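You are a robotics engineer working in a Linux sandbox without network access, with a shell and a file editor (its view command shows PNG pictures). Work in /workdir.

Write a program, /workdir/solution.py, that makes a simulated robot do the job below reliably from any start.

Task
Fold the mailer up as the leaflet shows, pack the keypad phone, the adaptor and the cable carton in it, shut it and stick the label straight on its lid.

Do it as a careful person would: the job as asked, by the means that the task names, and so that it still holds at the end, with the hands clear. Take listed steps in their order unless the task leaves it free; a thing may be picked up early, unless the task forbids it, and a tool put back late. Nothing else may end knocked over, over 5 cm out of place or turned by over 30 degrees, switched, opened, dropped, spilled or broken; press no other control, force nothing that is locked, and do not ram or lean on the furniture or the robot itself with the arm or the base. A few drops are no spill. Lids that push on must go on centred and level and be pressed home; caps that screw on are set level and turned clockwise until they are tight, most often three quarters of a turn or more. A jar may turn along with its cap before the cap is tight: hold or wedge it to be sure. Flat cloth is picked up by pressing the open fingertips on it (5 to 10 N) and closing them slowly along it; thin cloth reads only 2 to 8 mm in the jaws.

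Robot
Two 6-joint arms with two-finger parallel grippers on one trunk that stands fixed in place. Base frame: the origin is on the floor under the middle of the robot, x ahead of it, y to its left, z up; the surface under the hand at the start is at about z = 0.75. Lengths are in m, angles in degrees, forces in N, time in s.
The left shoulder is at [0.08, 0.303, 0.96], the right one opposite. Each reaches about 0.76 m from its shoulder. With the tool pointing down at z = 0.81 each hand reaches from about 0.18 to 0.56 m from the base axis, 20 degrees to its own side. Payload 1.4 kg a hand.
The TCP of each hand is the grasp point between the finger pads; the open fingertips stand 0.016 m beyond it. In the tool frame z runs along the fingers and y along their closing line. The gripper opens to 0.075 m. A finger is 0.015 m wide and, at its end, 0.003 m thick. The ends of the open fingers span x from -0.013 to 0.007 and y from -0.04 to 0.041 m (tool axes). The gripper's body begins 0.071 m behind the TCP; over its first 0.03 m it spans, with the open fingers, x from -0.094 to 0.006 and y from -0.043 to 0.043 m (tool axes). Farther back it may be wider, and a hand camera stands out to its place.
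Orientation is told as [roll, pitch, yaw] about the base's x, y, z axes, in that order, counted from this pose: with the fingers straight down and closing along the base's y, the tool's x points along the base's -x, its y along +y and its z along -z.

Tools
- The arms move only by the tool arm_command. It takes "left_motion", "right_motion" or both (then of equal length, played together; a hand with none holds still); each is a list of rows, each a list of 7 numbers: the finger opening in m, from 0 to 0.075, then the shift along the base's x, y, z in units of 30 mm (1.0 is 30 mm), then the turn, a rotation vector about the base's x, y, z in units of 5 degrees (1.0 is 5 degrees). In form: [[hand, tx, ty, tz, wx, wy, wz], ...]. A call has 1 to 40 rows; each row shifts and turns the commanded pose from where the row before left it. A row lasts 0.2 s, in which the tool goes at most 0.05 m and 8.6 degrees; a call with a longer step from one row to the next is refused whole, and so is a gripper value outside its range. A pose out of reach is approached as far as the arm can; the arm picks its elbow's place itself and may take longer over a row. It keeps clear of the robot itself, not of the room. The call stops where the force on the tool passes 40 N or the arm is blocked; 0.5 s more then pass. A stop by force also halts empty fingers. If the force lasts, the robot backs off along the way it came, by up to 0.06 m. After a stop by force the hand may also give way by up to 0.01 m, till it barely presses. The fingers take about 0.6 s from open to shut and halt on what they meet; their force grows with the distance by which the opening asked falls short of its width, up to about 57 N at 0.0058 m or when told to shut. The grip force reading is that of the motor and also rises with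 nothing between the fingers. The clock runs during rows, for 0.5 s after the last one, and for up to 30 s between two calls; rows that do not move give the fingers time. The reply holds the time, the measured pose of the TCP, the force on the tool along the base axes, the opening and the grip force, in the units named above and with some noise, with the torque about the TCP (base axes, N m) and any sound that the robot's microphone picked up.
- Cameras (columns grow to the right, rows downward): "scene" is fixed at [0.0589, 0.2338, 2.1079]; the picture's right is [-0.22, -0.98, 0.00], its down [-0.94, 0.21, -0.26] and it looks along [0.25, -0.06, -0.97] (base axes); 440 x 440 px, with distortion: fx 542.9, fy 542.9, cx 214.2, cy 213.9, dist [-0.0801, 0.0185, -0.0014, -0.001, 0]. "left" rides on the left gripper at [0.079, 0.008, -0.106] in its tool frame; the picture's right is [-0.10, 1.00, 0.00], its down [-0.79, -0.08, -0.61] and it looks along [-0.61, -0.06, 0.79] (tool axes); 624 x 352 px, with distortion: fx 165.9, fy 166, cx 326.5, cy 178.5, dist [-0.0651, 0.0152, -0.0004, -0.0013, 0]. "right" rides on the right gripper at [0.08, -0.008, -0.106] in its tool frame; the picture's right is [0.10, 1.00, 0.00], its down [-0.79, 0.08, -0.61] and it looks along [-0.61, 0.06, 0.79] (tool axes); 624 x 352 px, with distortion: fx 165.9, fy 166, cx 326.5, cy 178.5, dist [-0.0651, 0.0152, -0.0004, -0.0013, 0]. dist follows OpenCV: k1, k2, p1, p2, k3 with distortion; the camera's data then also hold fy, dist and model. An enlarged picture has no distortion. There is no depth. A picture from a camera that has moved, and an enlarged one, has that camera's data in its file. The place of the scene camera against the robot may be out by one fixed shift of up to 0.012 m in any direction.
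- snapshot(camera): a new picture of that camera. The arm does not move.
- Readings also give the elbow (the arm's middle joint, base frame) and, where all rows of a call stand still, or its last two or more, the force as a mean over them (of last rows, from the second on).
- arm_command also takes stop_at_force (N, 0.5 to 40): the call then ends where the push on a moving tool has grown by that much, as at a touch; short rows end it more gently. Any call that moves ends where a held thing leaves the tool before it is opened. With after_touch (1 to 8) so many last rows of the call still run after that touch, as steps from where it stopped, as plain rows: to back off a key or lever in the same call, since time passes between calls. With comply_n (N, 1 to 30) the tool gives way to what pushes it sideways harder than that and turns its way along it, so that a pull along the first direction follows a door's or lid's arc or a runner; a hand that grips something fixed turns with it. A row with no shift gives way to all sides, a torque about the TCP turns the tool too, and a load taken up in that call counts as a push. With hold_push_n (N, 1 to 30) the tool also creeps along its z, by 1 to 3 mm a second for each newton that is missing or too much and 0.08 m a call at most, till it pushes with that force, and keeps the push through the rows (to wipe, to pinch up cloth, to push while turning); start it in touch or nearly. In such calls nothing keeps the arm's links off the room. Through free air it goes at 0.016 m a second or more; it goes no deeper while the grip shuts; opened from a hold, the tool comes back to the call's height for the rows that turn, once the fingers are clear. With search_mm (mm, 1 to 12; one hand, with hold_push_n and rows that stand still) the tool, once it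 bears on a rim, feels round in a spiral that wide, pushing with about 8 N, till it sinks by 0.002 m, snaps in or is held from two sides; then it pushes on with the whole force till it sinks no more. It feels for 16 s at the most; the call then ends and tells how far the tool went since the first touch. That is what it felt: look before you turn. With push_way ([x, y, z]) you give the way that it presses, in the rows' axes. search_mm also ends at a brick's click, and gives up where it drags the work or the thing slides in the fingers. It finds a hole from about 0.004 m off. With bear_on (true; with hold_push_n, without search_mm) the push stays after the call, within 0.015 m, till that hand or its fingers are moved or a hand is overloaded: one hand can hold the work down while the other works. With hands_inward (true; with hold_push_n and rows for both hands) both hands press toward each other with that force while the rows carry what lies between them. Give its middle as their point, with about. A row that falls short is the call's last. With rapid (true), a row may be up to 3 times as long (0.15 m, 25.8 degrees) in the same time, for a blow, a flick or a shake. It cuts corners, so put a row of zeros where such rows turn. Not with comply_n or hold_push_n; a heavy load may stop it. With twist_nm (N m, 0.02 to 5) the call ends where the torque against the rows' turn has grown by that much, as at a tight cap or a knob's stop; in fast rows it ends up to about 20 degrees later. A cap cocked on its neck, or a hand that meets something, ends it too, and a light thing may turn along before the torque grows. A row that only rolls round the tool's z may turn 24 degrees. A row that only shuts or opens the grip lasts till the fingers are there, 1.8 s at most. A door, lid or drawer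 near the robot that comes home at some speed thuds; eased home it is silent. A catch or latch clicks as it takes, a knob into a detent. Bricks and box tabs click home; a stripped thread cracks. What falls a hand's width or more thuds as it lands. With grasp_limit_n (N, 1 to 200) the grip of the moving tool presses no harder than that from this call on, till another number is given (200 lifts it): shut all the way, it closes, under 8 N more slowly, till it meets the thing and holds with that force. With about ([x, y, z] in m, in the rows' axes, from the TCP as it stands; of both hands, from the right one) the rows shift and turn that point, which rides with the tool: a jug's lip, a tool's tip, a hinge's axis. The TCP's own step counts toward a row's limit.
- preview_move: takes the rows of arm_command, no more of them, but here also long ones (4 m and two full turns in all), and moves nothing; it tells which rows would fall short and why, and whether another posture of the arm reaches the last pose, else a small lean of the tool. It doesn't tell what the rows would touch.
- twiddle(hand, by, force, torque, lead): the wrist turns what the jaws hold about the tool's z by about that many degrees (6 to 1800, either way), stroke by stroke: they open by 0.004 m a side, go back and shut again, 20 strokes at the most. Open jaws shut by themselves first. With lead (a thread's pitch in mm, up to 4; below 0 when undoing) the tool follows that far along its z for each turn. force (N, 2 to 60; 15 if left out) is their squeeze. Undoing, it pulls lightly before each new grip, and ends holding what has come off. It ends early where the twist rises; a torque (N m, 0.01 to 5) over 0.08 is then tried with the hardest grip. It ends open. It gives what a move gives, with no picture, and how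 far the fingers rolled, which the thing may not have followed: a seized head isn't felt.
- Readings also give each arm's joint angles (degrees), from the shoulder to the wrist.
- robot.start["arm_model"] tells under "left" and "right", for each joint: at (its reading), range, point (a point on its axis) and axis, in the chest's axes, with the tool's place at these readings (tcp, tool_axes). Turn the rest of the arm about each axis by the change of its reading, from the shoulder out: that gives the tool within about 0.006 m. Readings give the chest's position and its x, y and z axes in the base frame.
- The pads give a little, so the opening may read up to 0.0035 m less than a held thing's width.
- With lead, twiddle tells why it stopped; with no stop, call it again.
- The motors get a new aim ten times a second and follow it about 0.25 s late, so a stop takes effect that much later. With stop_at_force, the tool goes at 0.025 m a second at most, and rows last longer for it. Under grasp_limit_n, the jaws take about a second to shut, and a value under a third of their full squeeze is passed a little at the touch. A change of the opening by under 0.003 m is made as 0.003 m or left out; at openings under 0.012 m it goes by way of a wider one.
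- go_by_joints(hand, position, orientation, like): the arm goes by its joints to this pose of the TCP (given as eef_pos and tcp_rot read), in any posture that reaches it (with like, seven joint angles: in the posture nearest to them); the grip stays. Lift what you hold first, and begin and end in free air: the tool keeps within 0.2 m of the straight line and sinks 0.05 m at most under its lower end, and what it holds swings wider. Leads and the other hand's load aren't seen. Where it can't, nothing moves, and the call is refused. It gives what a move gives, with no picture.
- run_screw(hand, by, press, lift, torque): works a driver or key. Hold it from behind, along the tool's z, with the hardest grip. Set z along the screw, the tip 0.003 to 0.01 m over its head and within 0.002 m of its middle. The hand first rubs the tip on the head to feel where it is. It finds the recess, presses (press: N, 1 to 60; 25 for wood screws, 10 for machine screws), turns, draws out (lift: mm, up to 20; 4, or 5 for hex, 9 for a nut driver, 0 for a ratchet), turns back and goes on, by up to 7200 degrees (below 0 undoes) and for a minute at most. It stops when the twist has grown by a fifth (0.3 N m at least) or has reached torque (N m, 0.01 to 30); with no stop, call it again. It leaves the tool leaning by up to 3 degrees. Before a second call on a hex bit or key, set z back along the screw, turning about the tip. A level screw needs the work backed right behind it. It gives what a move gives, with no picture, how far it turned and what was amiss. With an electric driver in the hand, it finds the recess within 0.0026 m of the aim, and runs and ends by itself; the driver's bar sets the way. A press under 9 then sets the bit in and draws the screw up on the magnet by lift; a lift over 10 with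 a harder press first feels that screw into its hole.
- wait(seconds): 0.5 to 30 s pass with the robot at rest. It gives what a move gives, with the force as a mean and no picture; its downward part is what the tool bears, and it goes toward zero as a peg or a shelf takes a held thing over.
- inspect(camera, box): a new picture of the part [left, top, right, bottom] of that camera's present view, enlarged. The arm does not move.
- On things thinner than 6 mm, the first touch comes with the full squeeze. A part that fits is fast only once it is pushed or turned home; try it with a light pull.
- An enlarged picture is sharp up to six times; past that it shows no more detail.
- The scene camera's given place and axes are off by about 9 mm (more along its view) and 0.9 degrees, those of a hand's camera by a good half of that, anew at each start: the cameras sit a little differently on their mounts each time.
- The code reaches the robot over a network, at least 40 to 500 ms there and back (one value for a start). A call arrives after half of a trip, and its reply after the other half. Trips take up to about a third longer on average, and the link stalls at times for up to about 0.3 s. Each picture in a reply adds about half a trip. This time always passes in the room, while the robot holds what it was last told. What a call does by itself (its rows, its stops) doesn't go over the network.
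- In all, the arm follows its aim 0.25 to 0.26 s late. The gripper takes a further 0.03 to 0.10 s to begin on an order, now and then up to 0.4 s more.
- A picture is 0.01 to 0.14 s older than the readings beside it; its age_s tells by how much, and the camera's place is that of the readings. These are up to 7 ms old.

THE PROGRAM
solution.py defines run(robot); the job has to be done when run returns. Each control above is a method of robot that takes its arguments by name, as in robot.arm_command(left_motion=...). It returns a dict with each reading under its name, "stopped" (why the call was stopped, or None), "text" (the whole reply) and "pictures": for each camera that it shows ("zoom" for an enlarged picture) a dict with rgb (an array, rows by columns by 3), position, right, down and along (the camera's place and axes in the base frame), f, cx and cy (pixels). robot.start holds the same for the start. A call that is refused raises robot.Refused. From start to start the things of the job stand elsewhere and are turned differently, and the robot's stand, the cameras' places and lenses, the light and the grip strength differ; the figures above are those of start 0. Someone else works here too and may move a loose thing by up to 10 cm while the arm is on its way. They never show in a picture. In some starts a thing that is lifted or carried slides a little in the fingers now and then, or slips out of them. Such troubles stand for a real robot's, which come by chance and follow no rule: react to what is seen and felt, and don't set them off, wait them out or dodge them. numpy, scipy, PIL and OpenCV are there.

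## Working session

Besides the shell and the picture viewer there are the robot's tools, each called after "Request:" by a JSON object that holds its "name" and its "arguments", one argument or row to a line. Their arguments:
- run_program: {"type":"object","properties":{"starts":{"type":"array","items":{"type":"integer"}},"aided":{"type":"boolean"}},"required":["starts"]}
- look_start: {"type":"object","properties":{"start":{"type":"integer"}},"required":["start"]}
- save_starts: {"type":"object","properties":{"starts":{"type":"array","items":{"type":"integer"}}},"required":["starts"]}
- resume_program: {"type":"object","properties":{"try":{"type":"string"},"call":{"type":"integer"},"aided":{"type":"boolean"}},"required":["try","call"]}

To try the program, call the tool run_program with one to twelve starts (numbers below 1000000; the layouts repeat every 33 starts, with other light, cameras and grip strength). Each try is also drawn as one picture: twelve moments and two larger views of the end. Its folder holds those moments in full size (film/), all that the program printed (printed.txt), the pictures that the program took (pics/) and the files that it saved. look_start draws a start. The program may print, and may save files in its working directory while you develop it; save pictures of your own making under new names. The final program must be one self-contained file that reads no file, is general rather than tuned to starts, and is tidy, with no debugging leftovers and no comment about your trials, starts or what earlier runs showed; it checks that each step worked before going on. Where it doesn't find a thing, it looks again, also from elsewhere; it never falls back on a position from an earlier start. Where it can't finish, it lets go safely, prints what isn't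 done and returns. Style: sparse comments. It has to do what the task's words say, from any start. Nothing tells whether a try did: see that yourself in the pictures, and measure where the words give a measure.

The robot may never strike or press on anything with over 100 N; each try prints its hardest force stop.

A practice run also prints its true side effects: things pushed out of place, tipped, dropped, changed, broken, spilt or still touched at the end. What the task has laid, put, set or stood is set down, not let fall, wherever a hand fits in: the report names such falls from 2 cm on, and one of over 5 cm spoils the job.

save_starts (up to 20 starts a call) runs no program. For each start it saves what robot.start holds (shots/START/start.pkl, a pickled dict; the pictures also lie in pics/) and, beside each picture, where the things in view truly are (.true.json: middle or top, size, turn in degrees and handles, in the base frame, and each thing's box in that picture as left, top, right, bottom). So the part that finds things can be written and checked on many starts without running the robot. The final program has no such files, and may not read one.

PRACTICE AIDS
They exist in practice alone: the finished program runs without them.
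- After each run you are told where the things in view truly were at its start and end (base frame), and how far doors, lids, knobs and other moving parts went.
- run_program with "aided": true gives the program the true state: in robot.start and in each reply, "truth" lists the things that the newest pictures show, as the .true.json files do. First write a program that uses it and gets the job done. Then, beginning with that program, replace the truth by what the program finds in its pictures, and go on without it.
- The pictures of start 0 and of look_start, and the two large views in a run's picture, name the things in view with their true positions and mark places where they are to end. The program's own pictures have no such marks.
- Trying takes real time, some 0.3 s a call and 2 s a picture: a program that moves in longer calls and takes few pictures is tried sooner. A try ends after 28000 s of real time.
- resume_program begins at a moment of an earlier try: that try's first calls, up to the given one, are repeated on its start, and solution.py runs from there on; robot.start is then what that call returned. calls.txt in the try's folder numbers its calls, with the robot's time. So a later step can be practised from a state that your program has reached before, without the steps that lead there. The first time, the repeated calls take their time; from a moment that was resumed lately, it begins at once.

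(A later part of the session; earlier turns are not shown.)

```bash
cd /workdir && cat src/a_core.py src/z_run.py
```

```text
"""Folds a roll-end mailer, packs three things in it, shuts it and labels it.

Lengths are in metres and angles in degrees. The mailer's frame has its origin on the bench under
the middle of the floor panel, u towards the lid, v to the left and z up.
"""
import copy
import functools
import itertools
import re

import cv2
import numpy as np
from scipy.ndimage import distance_transform_edt
from scipy.optimize import least_squares
from scipy.sparse import csr_matrix
from scipy.sparse.csgraph import dijkstra
from scipy.spatial import cKDTree
from scipy.spatial.transform import Rotation

BENCH = 0.75
HANDS = ("left", "right")
SIDE = {"left": 1, "right": -1}
OTHER = {"left": "right", "right": "left"}
DOWN = np.diag([-1.0, 1.0, -1.0])
OPEN = 0.075
TIP = 0.016


class Trouble(Exception):
    """A step could not be finished."""


def vec(*a):
    return np.array(a, float)


UP = vec(0, 0, 1)


def unit(a):
    return a / np.linalg.norm(a)


def cross(a, b):
    return vec(a[1] * b[2] - a[2] * b[1], a[2] * b[0] - a[0] * b[2], a[0] * b[1] - a[1] * b[0])


def expm(w):
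    return cv2.Rodrigues(np.asarray(w, float))[0]


def logm(R):
    return Rotation.from_matrix(R).as_rotvec()


def rx(a):
    return expm((np.radians(a), 0, 0))


def ry(a):
    return expm((0, np.radians(a), 0))


def rz(a):
    return expm((0, 0, np.radians(a)))


def sin(a):
    return np.sin(np.radians(a))


def cos(a):
    return np.cos(np.radians(a))


def wrap(a, period=360):
    return (a + period / 2) % period - period / 2


def ramp(a, low, high):
    return np.clip((a - low) / (high - low), 0, 1).astype(np.float32)


class Pose:
    """A place and orientation of the TCP, the finger opening, and the force and moment that the hand exerts."""

    def __init__(self, p, R, w, load=(0,) * 6):
        self.p, self.R, self.w, self.load = p, R, w, vec(*load)

    def point(self, x=0.0, y=0.0, z=TIP):
        return self.p + self.R @ vec(x, y, z)

    def shifted(self, d):
        return Pose(self.p + d, self.R, self.w, self.load)

    def opened(self, w):
        return Pose(self.p, self.R, w, self.load)

    def eased(self, share=0.0):
        return Pose(self.p, self.R, self.w, share * self.load)

    def pushing(self, force, point=(0, 0, TIP)):
        return Pose(self.p, self.R, self.w, self.load + np.r_[force, cross(self.R @ vec(*point), force)])

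    def towards(self, other, s):
        turn = expm(s * logm(other.R @ self.R.T))
        return Pose(self.p + s * (other.p - self.p), turn @ self.R, self.w + s * (other.w - self.w),
                    self.load + s * (other.load - self.load))


class Frame:
    """A place and heading on the bench."""

    def __init__(self, x, y, yaw):
        self.o, self.yaw, self.R = vec(x, y, BENCH), yaw, rz(yaw)

    @property
    def place(self):
        return vec(*self.o[:2], self.yaw)

    def near(self, other, distance, turn):
        return np.linalg.norm(self.o - other.o) < distance and abs(wrap(self.yaw - other.yaw)) < turn

    def out(self, p):
        return np.asarray(p, float) @ self.R.T + self.o

    def into(self, p):
        return (np.asarray(p, float) - self.o) @ self.R

    def pose(self, p, turn, w, point=(0, 0, TIP), push=(0, 0, 0)):
        """The pose, turned so from pointing down, that puts this point of the tool at p."""
        R = self.R @ turn @ DOWN
        return Pose(self.out(p) - R @ vec(*point), R, w).pushing(self.R @ push, point)

    def swung(self, pose, pivot, turn):
        pivot, turn = self.out(pivot), self.R @ turn @ self.R.T
        return Pose(pivot + turn @ (pose.p - pivot), turn @ pose.R, pose.w, pose.load)


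class Arm:
    """Kinematics of one arm, and a linear model of how far it truly lies from its readings."""

    JOINTS = [0, 1, 3, 4, 5, 6]
    # joint zeros, sag, shift and tilt of the mount, link lengths, then the camera's shift and turn
    MEAN = vec(*[0] * 6, 0.0005, 0.002, 0.007, 0.008, *[0] * 13)
    SPREAD = vec(*[0.012] * 3, *[0.04] * 3, 0.001, 0.002, 0.005, 0.01, *[0.004] * 3, 0.004, 0.004,
                 0.002, 0.002, *[0.004] * 3, *[0.006] * 3)
    STIFFNESS = vec(68, 68, 68, 11, 11, 10)
    FRICTION = np.radians([0.17, 0.72, 0.52, 0.42, 0.33, 0.33])
    DROOP = np.radians([0, 0, -0.28, 0.12, 0, 0])
    REVERSAL = np.radians([0.1, 0.15, 0.15, 0.3, 0.3, 0.3])
    # the corners of the hand, and the edge of the robot's deck (x, z) that the arm keeps them from
    HULL = np.array([(0.094, 0, -0.124)] + [(x, s * y, z) for s in (1, -1) for x, y, z in (
        (0.004, 0.055, -0.06), (-0.098, 0.052, -0.06), (0.002, 0.042, -0.022), (-0.05, 0.012, -0.142), (-0.025, 0.015, -0.195))])
    DECK = vec(0.154, 0.864)

    def __init__(self, name, start):
        model = start["arm_model"][name]
        chest = vec(*start["chest position"])
        self.name = name
        self.zero = np.radians(model["at"])[self.JOINTS]
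        self.limits = np.radians(model["range"])[self.JOINTS] + (0.04, -0.04)
        self.limits[2, 0] = 0.6
        self.points = np.array(model["point"])[self.JOINTS] + chest
        self.axes = np.array([unit(vec(*model["axis"][j])) for j in self.JOINTS])
        self.tcp = vec(*model["tcp"]) + chest
        self.tool = Rotation.from_matrix(np.array(model["tool_axes"]).T).as_matrix()
        self.errors = self.MEAN.copy()
        self.read(start)
        self.restart(self.reading.w)

    def restart(self, w):
        """Takes the measured pose for the commanded one, as the robot does after a stop."""
        self.command, self.aim = self.reading.opened(w), self.actual.opened(w)
        self.wanted, self.heading, self.bias = self.q, np.zeros(6), np.zeros(3)

    def read(self, reply):
        n = self.name
        R = Rotation.from_euler("xyz", reply[n + "_tcp_rot"], degrees=True).as_matrix() @ DOWN
        self.reading = Pose(vec(*reply[n + "_eef_pos"]), R, float(np.clip(reply[n + "_width"], 0, OPEN)))
        self.q = np.radians(reply[n + "_joint angles"])[self.JOINTS]
        self.force = vec(*reply[n + "_contact_force"])

    def forward(self, q):
        R, t, axes, points = np.eye(3), np.zeros(3), [], []
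        for axis, point, angle in zip(self.axes, self.points, q - self.zero):
            axes.append(R @ axis)
            points.append(R @ point + t)
            turn = expm(axis * angle)
            t = t + R @ (point - turn @ point)
            R = R @ turn
        p, axes, points = R @ self.tcp + t, np.array(axes), np.array(points)
        return p, R @ self.tool, np.vstack([np.cross(axes, p - points).T, axes.T]), points

    def inverse(self, pose, q, weight=0.2):
        """Joint angles for a pose, and how far they miss it; out of reach, the place goes before the turn."""
        low, high = self.limits.T
        for _ in range(30):
            p, R, J, _ = self.forward(q)
            e = np.r_[pose.p - p, weight * logm(pose.R @ R.T)]
            if np.linalg.norm(e) < 2e-4:
                break
            J[3:] *= weight
            for _ in range(2):
                step = J.T @ np.linalg.solve(J @ J.T + 1e-5 * np.eye(6), e)
                J[:, (q <= low) & (step < 0) | (q >= high) & (step > 0)] = 0
            q = np.clip(q + step / max(1.0, abs(step).max() / 0.4), low, high)
            if abs(step).max() < 1e-3:
                break
        miss = np.linalg.norm(e)
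        return (self.inverse(pose, q, 0.03)[0] if miss > 0.002 and weight > 0.1 else q), miss

    def error_terms(self, q):
        """The TCP's shift and turn for one unit of each of the arm's own errors."""
        p, R, J, pts = self.forward(q)
        masses = [(pts[1:3].mean(0), 1.2, 1), (pts[2:4].mean(0), 1.0, 2), (pts[3], 0.8, 3),
                  (p + R @ vec(-0.04, 0, -0.1), 0.7, 5)]
        load = [sum(cross(c - pts[j], (0, 0, -9.8 * m)) @ J[3:, j] for c, m, last in masses if last >= j)
                for j in range(1, 5)]
        shifts = [np.r_[d, 0, 0, 0] for d in np.eye(3)]
        tilts = [np.r_[cross(a, p - pts[0]), a] for a in np.eye(3)[:2]]
        links = [np.r_[unit(pts[j + 1] - pts[j]), 0, 0, 0] for j in (1, 2)]
        return np.column_stack([J, J[:, 1:5] * load, *shifts, *tilts, *links])

    def corrected(self, pose, q, sign=1):
        e = sign * self.error_terms(q) @ self.errors[:-6]
        return Pose(pose.p + e[:3], expm(e[3:]) @ pose.R, pose.w)

    @property
    def actual(self):
        return self.corrected(self.reading, self.q)

    def links(self, q):
        """Points along the middle of the forearm and the wrist."""
        _, _, J, pts = self.forward(q)
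        ends = ((pts[2], pts[3]), (pts[3], pts[4]), (pts[3] - 0.02 * J[3:, 3], pts[3] + 0.02 * J[3:, 3]), (pts[4], pts[4] + 0.04 * J[3:, 4]))
        return np.concatenate([np.linspace(a, b, 12) for a, b in ends])

    def deck_gap(self, pose):
        corners = (self.HULL @ pose.R.T + pose.p)[:, ::2]
        return np.linalg.norm(np.maximum(corners - self.DECK, 0), axis=1).min() - 0.017

    def reaches(self, *poses, gap=0.008):
        q = self.q
        for pose in poses:
            q, miss = self.inverse(pose, q)
            if miss > 0.002 or self.deck_gap(self.corrected(pose, q, -1)) < gap:
                return False
        return True

    @property
    def lag(self):
        return self.aim.point() - self.actual.point()

    def lean_in(self, most, axes=(1, 1, 1)):
        """Adds the push that makes up for the lag, up to so many newtons in the soft directions."""
        _, R, J, _ = self.forward(self.q)
        J = J[:3] + np.cross(J[3:].T, TIP * R[:, 2]).T
        give, ways = np.linalg.eigh(J / self.STIFFNESS @ J.T)
        most = np.maximum(most, 0.004 / give)
        self.bias = ways @ np.clip(self.bias @ ways + 0.75 * (self.lag * axes @ ways) / give, -most, most)

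    def rows(self, way):
        """Command rows that lead the soft joints by their friction and by the push that is wanted."""
        q, rows = self.q, []
        for k, pose in enumerate(way):
            q, _ = self.inverse(pose, q)
            q, _ = self.inverse(self.corrected(pose, q, -1), q)
            wanted = q + self.forward(q)[2].T @ pose.pushing(self.bias).load / self.STIFFNESS
            self.heading = np.clip(self.heading + (wanted - self.wanted) / self.REVERSAL, -1, 1)
            self.wanted = wanted
            p, R = self.forward(wanted + self.FRICTION * self.heading + self.DROOP)[:2]
            while True:
                shift, turn = p - self.command.p, logm(R @ self.command.R.T)
                s = 1 / max(1.0, np.linalg.norm(shift) / 0.049, np.linalg.norm(turn) / np.radians(8.5))
                w = float(np.clip(pose.w, 0, OPEN))
                rows.append([w, *(s * shift / 0.03).tolist(), *(s * np.degrees(turn) / 5).tolist()])
                self.command = Pose(self.command.p + s * shift, expm(s * turn) @ self.command.R, w)
                if s == 1 or k < len(way) - 1:
                    break
        self.aim = way[-1]
        return rows

    def take_back(self, rows, short, aim):
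        """Of these rows only the first was played, and it fell short by so much."""
        steps = np.array(rows)[:, 1:] * np.repeat((0.03, np.radians(5)), 3)
        steps[0] *= min(1, short / max(np.linalg.norm(steps[0, :3]), 1e-6))
        for step in steps[::-1]:
            self.command = Pose(self.command.p - step[:3], expm(-step[3:]) @ self.command.R, aim.w)
        self.aim = aim

    def rejoin(self):
        """In free air, corrects the record of the commanded pose by how far the arm lies from its aim."""
        actual = self.actual
        self.command = Pose(self.command.p + actual.p - self.aim.p, actual.R @ self.aim.R.T @ self.command.R, self.command.w)


class Rig:
    """Moves the two arms along paths that are given in true coordinates."""

    def __init__(self, robot):
        self.robot = robot
        self.arm = {h: Arm(h, robot.start) for h in HANDS}
        self.reply = robot.start
        self.clicks = 0

    def call(self, **arguments):
        self.reply = self.robot.arm_command(**arguments)
        for arm in self.arm.values():
            arm.read(self.reply)
        self.clicks += self.reply["text"].count("click")
        return self.reply["stopped"]

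    def previews(self, hand, poses):
        """Whether the robot itself finds these poses in reach, one after the other."""
        arm, rows = self.arm[hand], []
        q, last = arm.q, arm.command
        for pose in poses:
            q, _ = arm.inverse(pose, q)
            pose = arm.corrected(pose, q, -1)
            rows.append([float(pose.w), *((pose.p - last.p) / 0.03).tolist(), *(np.degrees(logm(pose.R @ last.R.T)) / 5).tolist()])
            last = pose
        return "fall short" not in self.robot.preview_move(**{hand + "_motion": rows})["text"]

    def move(self, step=0.02, turn=6.0, rest=0, options=None, resumes=2, **paths):
        """Goes through the poses given for each hand; says whether it got to the end."""
        paths = {h: list(p) if isinstance(p, (list, tuple)) else [p] for h, p in paths.items()}
        ways = {h: [self.arm[h].aim] for h in paths}
        for k in range(max(map(len, paths.values()))):
            legs = {h: (ways[h][-1], p[min(k, len(p) - 1)]) for h, p in paths.items()}
            n = int(np.ceil(max(max(np.linalg.norm(b.p - a.p) / step, abs(b.w - a.w) / max(step, 0.006),
                                    np.degrees(np.linalg.norm(logm(b.R @ a.R.T))) / turn,
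                                    np.linalg.norm(b.load - a.load) / 6, 1)
                                for a, b in legs.values()) - 1e-6))
            for h, (a, b) in legs.items():
                ways[h] += [a.towards(b, (i + 1) / n) for i in range(n)]
        rows = {h: self.arm[h].rows(way[1:] + way[-1:] * rest) for h, way in ways.items()}
        length = max(map(len, rows.values()))
        rows = {h: r + [[r[-1][0], 0, 0, 0, 0, 0, 0]] * (length - len(r)) for h, r in rows.items()}
        for i in range(0, length, 40):
            stopped = self.call(**{h + "_motion": r[i:i + 40] for h, r in rows.items()}, **options or {})
            if stopped:
                told = re.search(r"row (\d+) \((left|right) hand", stopped)
                row, culprit = (i + int(told[1]), told[2]) if told else (i + 1, None)
                remaining = {h: way[min(row, len(way) - 1):] for h, way in ways.items()}
                self.recover(remaining, culprit, resumes)
                harmless = "left the tool" in stopped or told and culprit not in ways
                return bool(harmless and resumes) and self.move(step, turn, 0, options, resumes - 1, **remaining)
            short = re.search(r"(left|right) hand out of reach.*?row (\d+).*?(?:short by ([\d.]+) m|$)", self.reply["text"], re.M)
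            if short:
                row = i + int(short[2])
                for h, way in ways.items():
                    missed = h == short[1]
                    self.arm[h].take_back(rows[h][row - 1:], missed * float(short[3] or 0), way[min(row, len(way) - 1) - missed])
                return False
        return True

    def recover(self, remaining, culprit, again):
        """A stop takes the push off both hands: one that was holding the work takes it up again."""
        holds = {h: (arm.aim.eased(0.8 if h == culprit else 1), arm.bias) for h, arm in self.arm.items() if h not in remaining}
        for h, arm in self.arm.items():
            arm.restart(remaining[h][0].w if h in remaining else arm.aim.w)
        for h, (aim, bias) in holds.items() if again else ():
            self.arm[h].bias = bias
            self.move(0.01, resumes=0, **{h: [aim.eased(), aim]})

    def follow(self, hand, poses, step=0.01, most=4.0, within=0.002, gate=1.0):
        """Goes through the poses, making up for light loads as they show; says whether it got there."""
        arm = self.arm[hand]
        for pose in poses:
            for _ in range(4):
                if not self.move(step, **{hand: pose}):
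                    return False
                lag = np.linalg.norm(arm.lag)
                if pose is poses[-1] and lag < within:
                    return True
                arm.lean_in(most)
                if pose is not poses[-1] and lag < gate:
                    break
        return lag < 3 * within

    def relax(self, hand):
        self.arm[hand].bias = np.zeros(3)

    def nudge(self, hand, shift, step=0.01):
        return self.move(step, **{hand: self.arm[hand].aim.shifted(vec(*shift))})


class Worker(Labeller):
    def learn_cameras(self, places, frame=None):
        """Calibrates on the flat blank; again, if the blank was moved meanwhile."""
        errors = [self.arm[h].errors for h in HANDS] + [self.eyes.scene_error]
        for _ in range(3):
            self.calibrate(frame or self.frame, places)
            fitted = self.frame
            self.find_blank()
            if fitted.near(self.frame, 0.006, 2):
                self.mailer.frame = fitted
                return
            self.arm["left"].errors, self.arm["right"].errors, self.eyes.scene_error = errors
            self.find_blank()
        raise Trouble("the cameras could not be calibrated")

    def survey(self):
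        self.park(*HANDS)
        self.find_blank()
        self.learn_cameras(ROUGH, Frame(*np.clip(self.frame.out(MIDDLE / 2)[:2], (0.38, -0.04), (0.43, 0.04)), 0))
        self.find_label()
        for thing in self.things:
            self.locate(thing)
        self.room = Room(self.eyes.look("scene"), self.mailer, self.things, self.label)

    def make_room(self):
        _, self.plan, way, in_way = self.room.plan(self.frame, self.things)
        self.arrange(way, in_way)

    def slide_blank(self):
        goal = self.plan["flat"]
        for attempt in range(14):
            self.find_blank()
            if (abs(wrap(self.frame.place - goal)) < vec(0.007, 0.012, 3) * (1 + attempt / 8)).all():
                return
            way = self.room.way(self.frame, goal, self.things)
            turns = abs(wrap(way[:, 2] - self.frame.yaw))
            for most in (58, 42, 27, 12):
                part = way[:max(2, np.argmax(turns > most))] if turns.max() > most else way
                if self.drag([Frame(*f) for f in part[:1:-3][::-1]] or [Frame(*part[-1])]):
                    break
        raise Trouble("the blank could not be slid into place")

    def place_blank(self):
        self.slide_blank()
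        self.arrange([])
        self.learn_cameras(FINE)

    def lift_front(self):
        for attempt in range(8):
            lifted = self.mailer.folds["front"] > 30
            if not lifted:
                if self.mailer.folds["back"] < 10 and not self.frame.near(Frame(*self.plan["flat"]), 0.03, 9):
                    self.park(*HANDS)
                    self.slide_blank()
                lifted = self.pry_front((-0.047, -0.05, -0.044, -0.052)[attempt % 4])
                self.track()
            if lifted or attempt % 2:
                if self.scoop_front():
                    return
                self.find("front")
        raise Trouble("the front wall could not be lifted")

    def fold_ends(self):
        for _ in range(5):
            if self.mailer.folds["back"] < 14:
                self.lift_front()
                self.crack_back()
            if 14 <= self.mailer.folds["back"] < 38:
                self.tilt_back()
                self.track("back")
            if self.mailer.folds["back"] >= 38:
                if not self.frame.near(Frame(*self.plan["flat"]), 0.035, 11):
                    self.park(*HANDS)
                    self.secure("right", "flat", self.take_front)
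                    self.leave("right")
                    self.find("back")
                self.raise_back()
            self.leave(*HANDS)
            self.find("back")
            if self.mailer.folds["back"] > 65:
                return
        raise Trouble("the back wall could not be folded up")

    def fold_ears(self, hand):
        """Folds the two ears of one side in; says whether the front wall stayed up meanwhile."""
        ears = {wall: f"{hand} {wall} ear" for wall in ("back", "front")}
        for _ in range(2):
            self.see_folds(*(name for name in ears.values() if self.mailer.folds[name]))
            limp = [wall for wall, name in ears.items() if self.mailer.folds[name] < 72]
            for wall in limp:
                self.fold_ear(hand, wall, loose=hand == "left")
            if limp:
                self.park(hand)
                self.track("back")
                if not (self.pinches("right") or self.front_stands("left")):
                    return False
        self.mailer.folds |= dict.fromkeys(ears.values(), 88)
        return True

    def set_walls(self):
        """Stands both end walls just short of upright, and leaves the left hand holding them so."""
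        for attempt in range(8):
            if not self.pinches("right"):
                self.leave(*HANDS)
                self.find("back")
                self.secure("right", "ears", self.take_front)
            if self.mailer.folds["back"] < 72 - 2 * attempt:
                self.stand_back()
            else:
                self.stand_front("right", 87)
                self.clamp_ears("left")
                if self.pinches("left") and abs(self.mailer.folds["back"] - 86) < 2.5 + attempt / 3:
                    self.leave("right")
                    self.track("back")
                    if self.walls_stand("left", 3.2 + attempt / 3):
                        return
                self.leave("left")
            if self.pinches("right"):
                self.track("back")
        raise Trouble("the end walls do not stand")

    def fold_left_ears(self):
        self.secure("right", "ears", self.take_front)
        self.fold_ears("left")

    def fold_right_ears(self):
        for _ in range(4):
            self.set_walls()
            if self.fold_ears("right"):
                return
        raise Trouble("the front wall does not stay up")

    def fold_left_side(self):
        for attempt in range(5):
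            if attempt:
                self.leave(*HANDS)
                self.fold_right_ears()
            self.secure("right", "left", self.take_ears)
            if self.walls_stand("right", 3.5 + attempt / 2) and self.raise_side("left") and self.roll_side("left"):
                return
        raise Trouble("the left side could not be rolled in")

    def fold_right_side(self):
        for _ in range(3):
            self.secure("left", "right", self.take_ears)
            if self.raise_side("right") and self.roll_side("right"):
                self.mailer.folds |= {"front": 89, "back": 89}
                return
            self.leave("right")
        raise Trouble("the right side could not be rolled in")

    def pack_all(self):
        self.secure("left", "pack", self.take_ears)
        self.leave("left")
        for thing in list(self.things):
            self.pack(thing)
        self.find()

    def fold_flaps(self):
        least = {"tuck": 45, "right wing": 82, "left wing": 82}
        for _ in range(3):
            limp = [name for name in least if self.mailer.folds[name] < least[name]]
            if not limp:
                return
            for name in limp:
                hand = "left" if name == "left wing" else "right"
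                if not self.pinches(OTHER[hand]):
                    self.leave(hand)
                self.secure(OTHER[hand], "shut", self.hold_front)
                self.fold_tuck() if name == "tuck" else self.fold_wing(hand)
                self.park(hand)
            self.leave(*HANDS)
            self.find()
            self.see_folds(*least)
        if min(self.mailer.folds[name] - least[name] for name in least) < -10:
            raise Trouble("the flaps of the lid do not stay folded")

    def shut(self):
        for _ in range(4):
            if self.mailer.folds["lid"] < 20:
                self.fold_flaps()
            if self.mailer.folds["lid"] >= 62 or self.shut_lid():
                self.press_lid()
            self.park("left")
            self.mailer.folds["back"] = 91
            if not self.track(variants=[{"lid": a, "tuck": 90 if a > 60 else 66} for a in range(90, -1, -18)]):
                break
            if self.mailer.folds["lid"] > 84:
                return
            self.see_folds("tuck", "left wing", "right wing")
        raise Trouble("the lid could not be shut")

    def stick_label(self):
        for _ in range(3):
            self.take_label()
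            goal = Frame(*self.frame.out((0.001, -0.001, 0))[:2], self.frame.yaw - 1)
            held, seen = self.lay_label(goal)
            if seen:
                break
            self.rig.nudge("right", (-0.02, -0.05, 0.08), 0.03)
            self.park("right")
        else:
            raise Trouble("the label did not get to the lid")
        self.press_label(held, seen)
        self.track()
        seen = self.see_label(seen)
        if not seen or not seen.near(self.frame, 0.02, 6):
            raise Trouble("the label is not straight on the lid")

    def stand_clear(self):
        """Lets go of whatever the hands hold, without dropping it, and takes them away."""
        for hand, arm in self.arm.items():
            self.rig.relax(hand)
            if arm.actual.p[2] < BENCH + 0.2:
                arm.aim = arm.actual.opened(arm.aim.w)
                self.release(hand, min(OPEN, arm.reading.w + 0.025))
            self.park(hand)

    def steps(self):
        return (self.survey, self.make_room, self.place_blank, self.fold_ends, self.fold_left_ears, self.fold_right_ears,
                self.fold_left_side, self.fold_right_side, self.pack_all, self.fold_flaps, self.shut, self.stick_label)


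def run(robot):
    job = Worker(robot)
    steps = job.steps()
    for k, step in enumerate(steps):
        try:
            step()
        except (Trouble, robot.Refused) as trouble:
            job.stand_clear()
            print(f"Stopped: {trouble}. Not done:", ", ".join(s.__name__.replace("_", " ") for s in steps[k:]))
            return
    print("The mailer is folded, packed, shut and labelled.")
```

```bash
cd /workdir && grep -n "doubts" src/*.py dev.py | head -20 && cat src/h_label.py src/f_shut.py
```

```text
src/c_map.py:67:        self.frame, self.doubts = None, 0
src/g_pack.py:128:        if thing.doubts < 2 and not thing.in_place(self.eyes.look("left")):
src/g_pack.py:129:            thing.doubts += 1
src/g_pack.py:131:        thing.doubts = 0


LID = 0.0665


class Labeller(Packer):
    def on_label(self, frame, z, w=0.0, back=0.0, left=0.0, tip=0.0, pitch=58):
        """The right fingers on the near right corner of a label that lies at this height."""
        p = (0.014 - LABEL[0] / 2 - back, 0.007 - LABEL[1] / 2 + left, z)
        return frame.pose(p, rx(-tip) @ lean("right", pitch, 38, -90), w)

    def find_label(self):
        for view, centre, radius in self.views([(vec(0.5, -0.27, BENCH), 0.28), (vec(0.5, 0, BENCH), 0.5)], ("right",)):
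            score, rough = search_label(view, centre, radius)
            label, _, share = fit_label(view, rough, FEEDER_HEIGHT, vec(0.01, 0.01, 1e-4, 1e-4, 1e-4, 0.1), (8, 4, 3))
            if score > 0.75 and share > 0.5:
                self.label = label
                return
        raise Trouble("the label is not to be seen")

    def pinch_label(self):
        """Takes the label by its corner, where it stands out from the feeder; gives the height at which it did."""
        move, follow, label = self.rig.move, self.rig.follow, self.label
        move(0.04, 7.5, right=self.on_label(label, FEEDER_HEIGHT + 0.07, 0.03, 0.05, -0.01))
        move(0.02, right=self.on_label(label, FEEDER_HEIGHT + 0.045, 0.03, 0.035, -0.01))
        label, z, share = fit_label(self.eyes.look("right", (236, 60, 436, 220)), label, FEEDER_HEIGHT,
                                    vec(0.015, 0.015, 0.015, 0.03, 0.03, 0.08), (40, 24, 12, 6, 3))
        if share < 0.7:
            return None
        self.label = label
        follow("right", [self.on_label(label, z + 0.008, 0.03, 0.03, -0.01)], 0.02, 0)
        follow("right", [self.on_label(label, z + 0.002, 0.028)], 0.01, 1)
        move(0.005, rest=3, right=self.on_label(label, z + 0.002))
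        self.rig.relax("right")
        return z

    def peel_label(self, z):
        way = ((0.01, 0, 0, 0), (0.022, -0.003, 0.003, 5), (0.036, -0.006, 0.008, 10), (0.05, -0.008, 0.014, 14),
               (0.065, -0.01, 0.02, 14), (0.08, -0.01, 0.026, 10), (0.1, 0, 0.03, 0))
        for up, back, left, tip in way:
            moved = self.rig.move(0.008, right=self.on_label(self.label, z + up, 0, back, left, tip))
            if not moved or np.linalg.norm(self.arm["right"].lag) > 0.025:
                return False
        return True

    def take_label(self):
        for _ in range(5):
            self.find_label()
            z = self.pinch_label()
            if z is not None and self.peel_label(z):
                return
            here = self.arm["right"].actual
            self.rig.move(0.01, rest=1, right=[here.opened(self.arm["right"].aim.w), here.opened(0.03)])
            self.let_go("right", self.label.R @ (-0.06, -0.02, 0.02))
            self.park("right")
        raise Trouble("the label could not be taken off the feeder")

    def see_label(self, near):
        """The label's frame on the lid, if it is seen there."""
        view = self.eyes.overview(near.o + LID * UP, 0.14)
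        frame, _, share = fit_label(view, near, LID, vec(0.015, 0.015, 1e-4, 1e-4, 1e-4, 0.15), (24, 14, 8, 4, 3))
        top = Map(view, frame.o, 0.06, 0.002, LID)
        return frame if share > 0.4 and top.mean(top.plain - top.dark, frame, oblong(*LABEL)) > 0.4 else None

    def lay_label(self, goal):
        """Lays the label on the lid and puts it straight; gives the frames in which it is held and seen."""
        move, held = self.rig.move, turned(goal, -2, -0.007)
        move(0.03, right=[self.on_label(held, 0.16), self.on_label(held, LID + 0.052, 0, -0.008, 0, -8)])
        way = ((0.04, -0.01, -8), (0.03, -0.009, -7), (0.02, -0.005, -4), (0.01, -0.0015, 0))
        move(0.006, right=[self.on_label(held, LID + z, 0, back, 0, tip) for z, back, tip in way])
        for attempt in range(4):
            self.rig.follow("right", [self.on_label(held, LID + 0.004)], 0.006, 0)
            seen = self.see_label(goal)
            if seen is None or seen.near(goal, 0.004, 1.2) or attempt == 3:
                return held, seen
            lifted = self.on_label(held, LID + 0.011)
            held = Frame(*goal.out(seen.into(held.o))[:2], held.yaw + goal.yaw - seen.yaw)
            move(0.006, 3, right=[lifted, self.on_label(held, LID + 0.011)])

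    def on_patch(self, place, u, v, over=0.0, force=0.0):
        """The left fingertip on the label."""
        return place.pose((u, v, LID + over), lean("left", 8, 22, 90), 0, (0.006, 0, TIP), -force * UP)

    def dab(self, place, spots):
        for u, v in spots:
            above, on = self.on_patch(place, u, v, 0.009), self.on_patch(place, u, v, force=5)
            self.rig.move(0.02, left=[above, self.on_patch(place, u, v, 0.001), on.eased(0.5), on, on, above])
            self.arm["left"].lean_in(1.5, (1, 1, 0))

    def press_label(self, held, place):
        """Tacks the label down with the left hand, takes the right one away, and presses all of it on."""
        move = self.rig.move
        move(0.04, 7.5, left=self.on_patch(place, 0.013, 0.036, 0.08))
        self.rig.follow("left", [self.on_patch(place, 0.013, 0.036, 0.008)], 0.02, 0)
        self.dab(place, [(0.013, 0.036), (0, 0.018), (0.013, 0)])
        for _ in range(3):
            if move(0.004, left=[self.on_patch(place, 0, 0, 0.007), self.on_patch(place, 0, 0, force=8)]):
                break
        move(0.006, rest=1, right=self.on_label(held, LID + 0.014, 0.016, -0.006))
        move(0.006, right=[self.on_label(held, LID + 0.014, 0.016, back, left) for back, left in ((0.004, -0.006), (0.012, -0.014), (0.025, -0.03))])
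        move(0.03, right=self.on_label(held, LID + 0.06, 0.016, 0.04, -0.06))
        self.park("right")
        move(0.01, left=self.on_patch(place, 0, 0, 0.007))
        self.dab(place, [(0.0128 * u * (-1) ** v, 0.018 * v) for v in range(2, -3, -1) for u in range(-2, 3)])
        self.let_go("left")
        self.park("left")


class Shutter(Folder):
    def hold_front(self, hand):
        def at(z, w):
            return self.on_front(hand, 90, w, z, v=0.045, roll=48)

        self.rig.move(0.04, 7.5, **{hand: at(0.13, 0.026)})
        self.rig.follow(hand, [at(0.076, 0.026)], 0.02, 0)
        self.rig.move(0.012, **{hand: at(0.044, 0.026)})
        self.rig.move(0.012, rest=3, **{hand: at(0.044, 0)})
        self.rig.move(0.012, **{hand: at(0.044, 0).pushing(-17 * UP)})

    def on_tuck(self, fold, twist=0, w=0.022, v=0.068):
        """Fingers astride the tuck from the right; they bear on it when twisted by some 25 degrees."""
        R, t = Mailer(self.frame, self.mailer.folds | {"tuck": fold}).placements()["tuck"]
        p = self.frame.into(R @ vec(0.2565, -v, Mailer.CARD / 2 + twist / 10000) + t)
        return self.pose(p, lean("right", 0, 66, fold - 90 + twist), w, (0, 0, 0.004))

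    def fold_tuck(self):
        move, start = self.rig.move, max(0, self.mailer.folds["tuck"])
        move(0.04, 7.5, right=self.on_tuck(start, 15, 0.05, 0.14).shifted(0.02 * UP))
        self.rig.follow("right", [self.on_tuck(start, 15, 0.05, 0.105)], 0.02, 0)
        move(0.015, right=[self.on_tuck(start, 15, 0.04), self.on_tuck(start, 25)])
        self.rig.follow("right", [self.on_tuck(a, 32) for a in (20, 42, 64, 85, 105, 122) if a > start], most=2, within=0.012)
        self.rig.relax("right")
        move(0.015, right=[self.on_tuck(a, 15) for a in (100, 80)] + [self.on_tuck(64, 0, 0.03)])
        move(0.03, right=self.on_tuck(64, 0, 0.03, 0.15).shifted(0.02 * UP))
        self.mailer.folds["tuck"] = 64

    def on_wing(self, hand, fold, out=0.035, behind=0.004, push=0.0, give=0.0):
        turn = lean(hand, 0, np.interp(fold, (60, 170), (55, 63)), 15, np.interp(fold, (20, 70, 140, 170), (22, 10, 45, 55)))
        pose = self.on_panel(f"{hand} wing", {f"{hand} wing": fold}, (0.168, SIDE[hand] * (0.0845 + out), -behind), turn)
        return pose.shifted(-give * self.frame.R[:, 0]).pushing(self.frame.R @ vec(-cos(fold), -SIDE[hand] * sin(fold), 0) * push)

    def fold_wing(self, hand):
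        move, start = self.rig.move, max(0, self.mailer.folds[f"{hand} wing"] - 15)
        move(0.04, 7.5, **{hand: self.on_wing(hand, start, 0.085, 0.02).shifted(0.03 * UP)})
        move(0.02, **{hand: self.on_wing(hand, start, 0.038, 0.03)})
        sweep = ((15, 3, 0.014), (38, 3, 0.019), (65, 2, 0.015), (95, 1.5, 0.006), (125, 1.5, 0), (152, 1.5, 0), (175, 2, 0), (186, 3, 0))
        self.rig.follow(hand, [self.on_wing(hand, a, push=f, give=g) for a, f, g in sweep if a > start + 10], most=4, within=0.012, gate=0.012)
        self.rig.relax(hand)
        move(0.015, **{hand: [self.on_wing(hand, a) for a in (150, 125, 100, 75)] + [self.on_wing(hand, 70, behind=0.05)]})
        self.mailer.folds[f"{hand} wing"] = 92

    def on_corner(self, slope, tuck, w=0.043, reach=0.037, push=0.0):
        """The front fingertip on the tuck, the other towards the lid, which slopes up so much from its crease."""
        R, t = self.mailer.placements()["back"]
        hinge = self.frame.into(R @ vec(0.117, 0.01, Mailer.CARD / 2) + t)
        down_lid, flap = ry(slope)[:, 0], ry(slope + 180 - tuck)
        p = hinge - 0.1045 * down_lid + flap @ vec(reach, 0, -0.0015)
        return self.finger(p, lean("left", max(12, 55 - slope), 0, 90), w, (-1, 0, 0), push * down_lid)

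    def shut_lid(self):
        """Folds the tuck under and brings the lid down by its corner; says whether nothing got in the way."""
        move, rest = self.rig.move, self.mailer.folds["tuck"]
        slope = 180 - self.mailer.folds["back"] - self.mailer.folds["lid"]
        first = self.on_corner(slope, rest, 0.055)
        move(0.04, 7.5, left=first.shifted(0.045 * UP))
        self.rig.follow("left", [first.shifted(0.008 * UP)], 0.02, 0)
        astride = [self.on_corner(a, b, 0.055, push=f) for a, b, f in ((86, 72, 1), (79, 90, 2), (75, 105, 3)) if a < slope]
        if astride:
            self.rig.follow("left", astride, most=3, within=0.01)
        if self.arm["left"].force[2] > 13:
            self.let_go("left")
            return False
        way = ((68, 104, 3), (57, 112, 3), (46, 116, 3), (36, 116, 2), (27, 116, 2), (20, 114, 2))
        self.rig.follow("left", [self.on_corner(a, b, push=f) for a, b, f in way if a < slope], most=3, within=0.004)
        return True

    def on_top(self, slope, pitch, w, push):
        """The rear fingertip on the lid."""
        R, t = self.mailer.placements()["back"]
        hinge = self.frame.into(R @ vec(0.117, 0.01, Mailer.CARD / 2) + t)
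        p = hinge + ry(slope) @ vec(-0.068, 0, 0.0015)
        return self.finger(p, lean("left", pitch, 0, 90), w, (1, 0, 0), -push * ry(slope)[:, 2])

    def press_lid(self):
        way = ((19, 22, 0.047, 5), (15, 8, 0.056, 5), (8, 2, 0.056, 6), (0, 2, 0.056, 8))
        if self.arm["left"].aim.w == OPEN:
            self.rig.move(0.04, 7.5, left=self.on_top(30, 22, 0.047, 0).shifted(0.04 * UP))
        self.rig.relax("left")
        for pose in way:
            self.rig.move(0.006, left=self.on_top(*pose))
        self.rig.move(0.01, rest=2, left=self.on_top(-1, 2, 0.056, 16))
        self.let_go("left")
```

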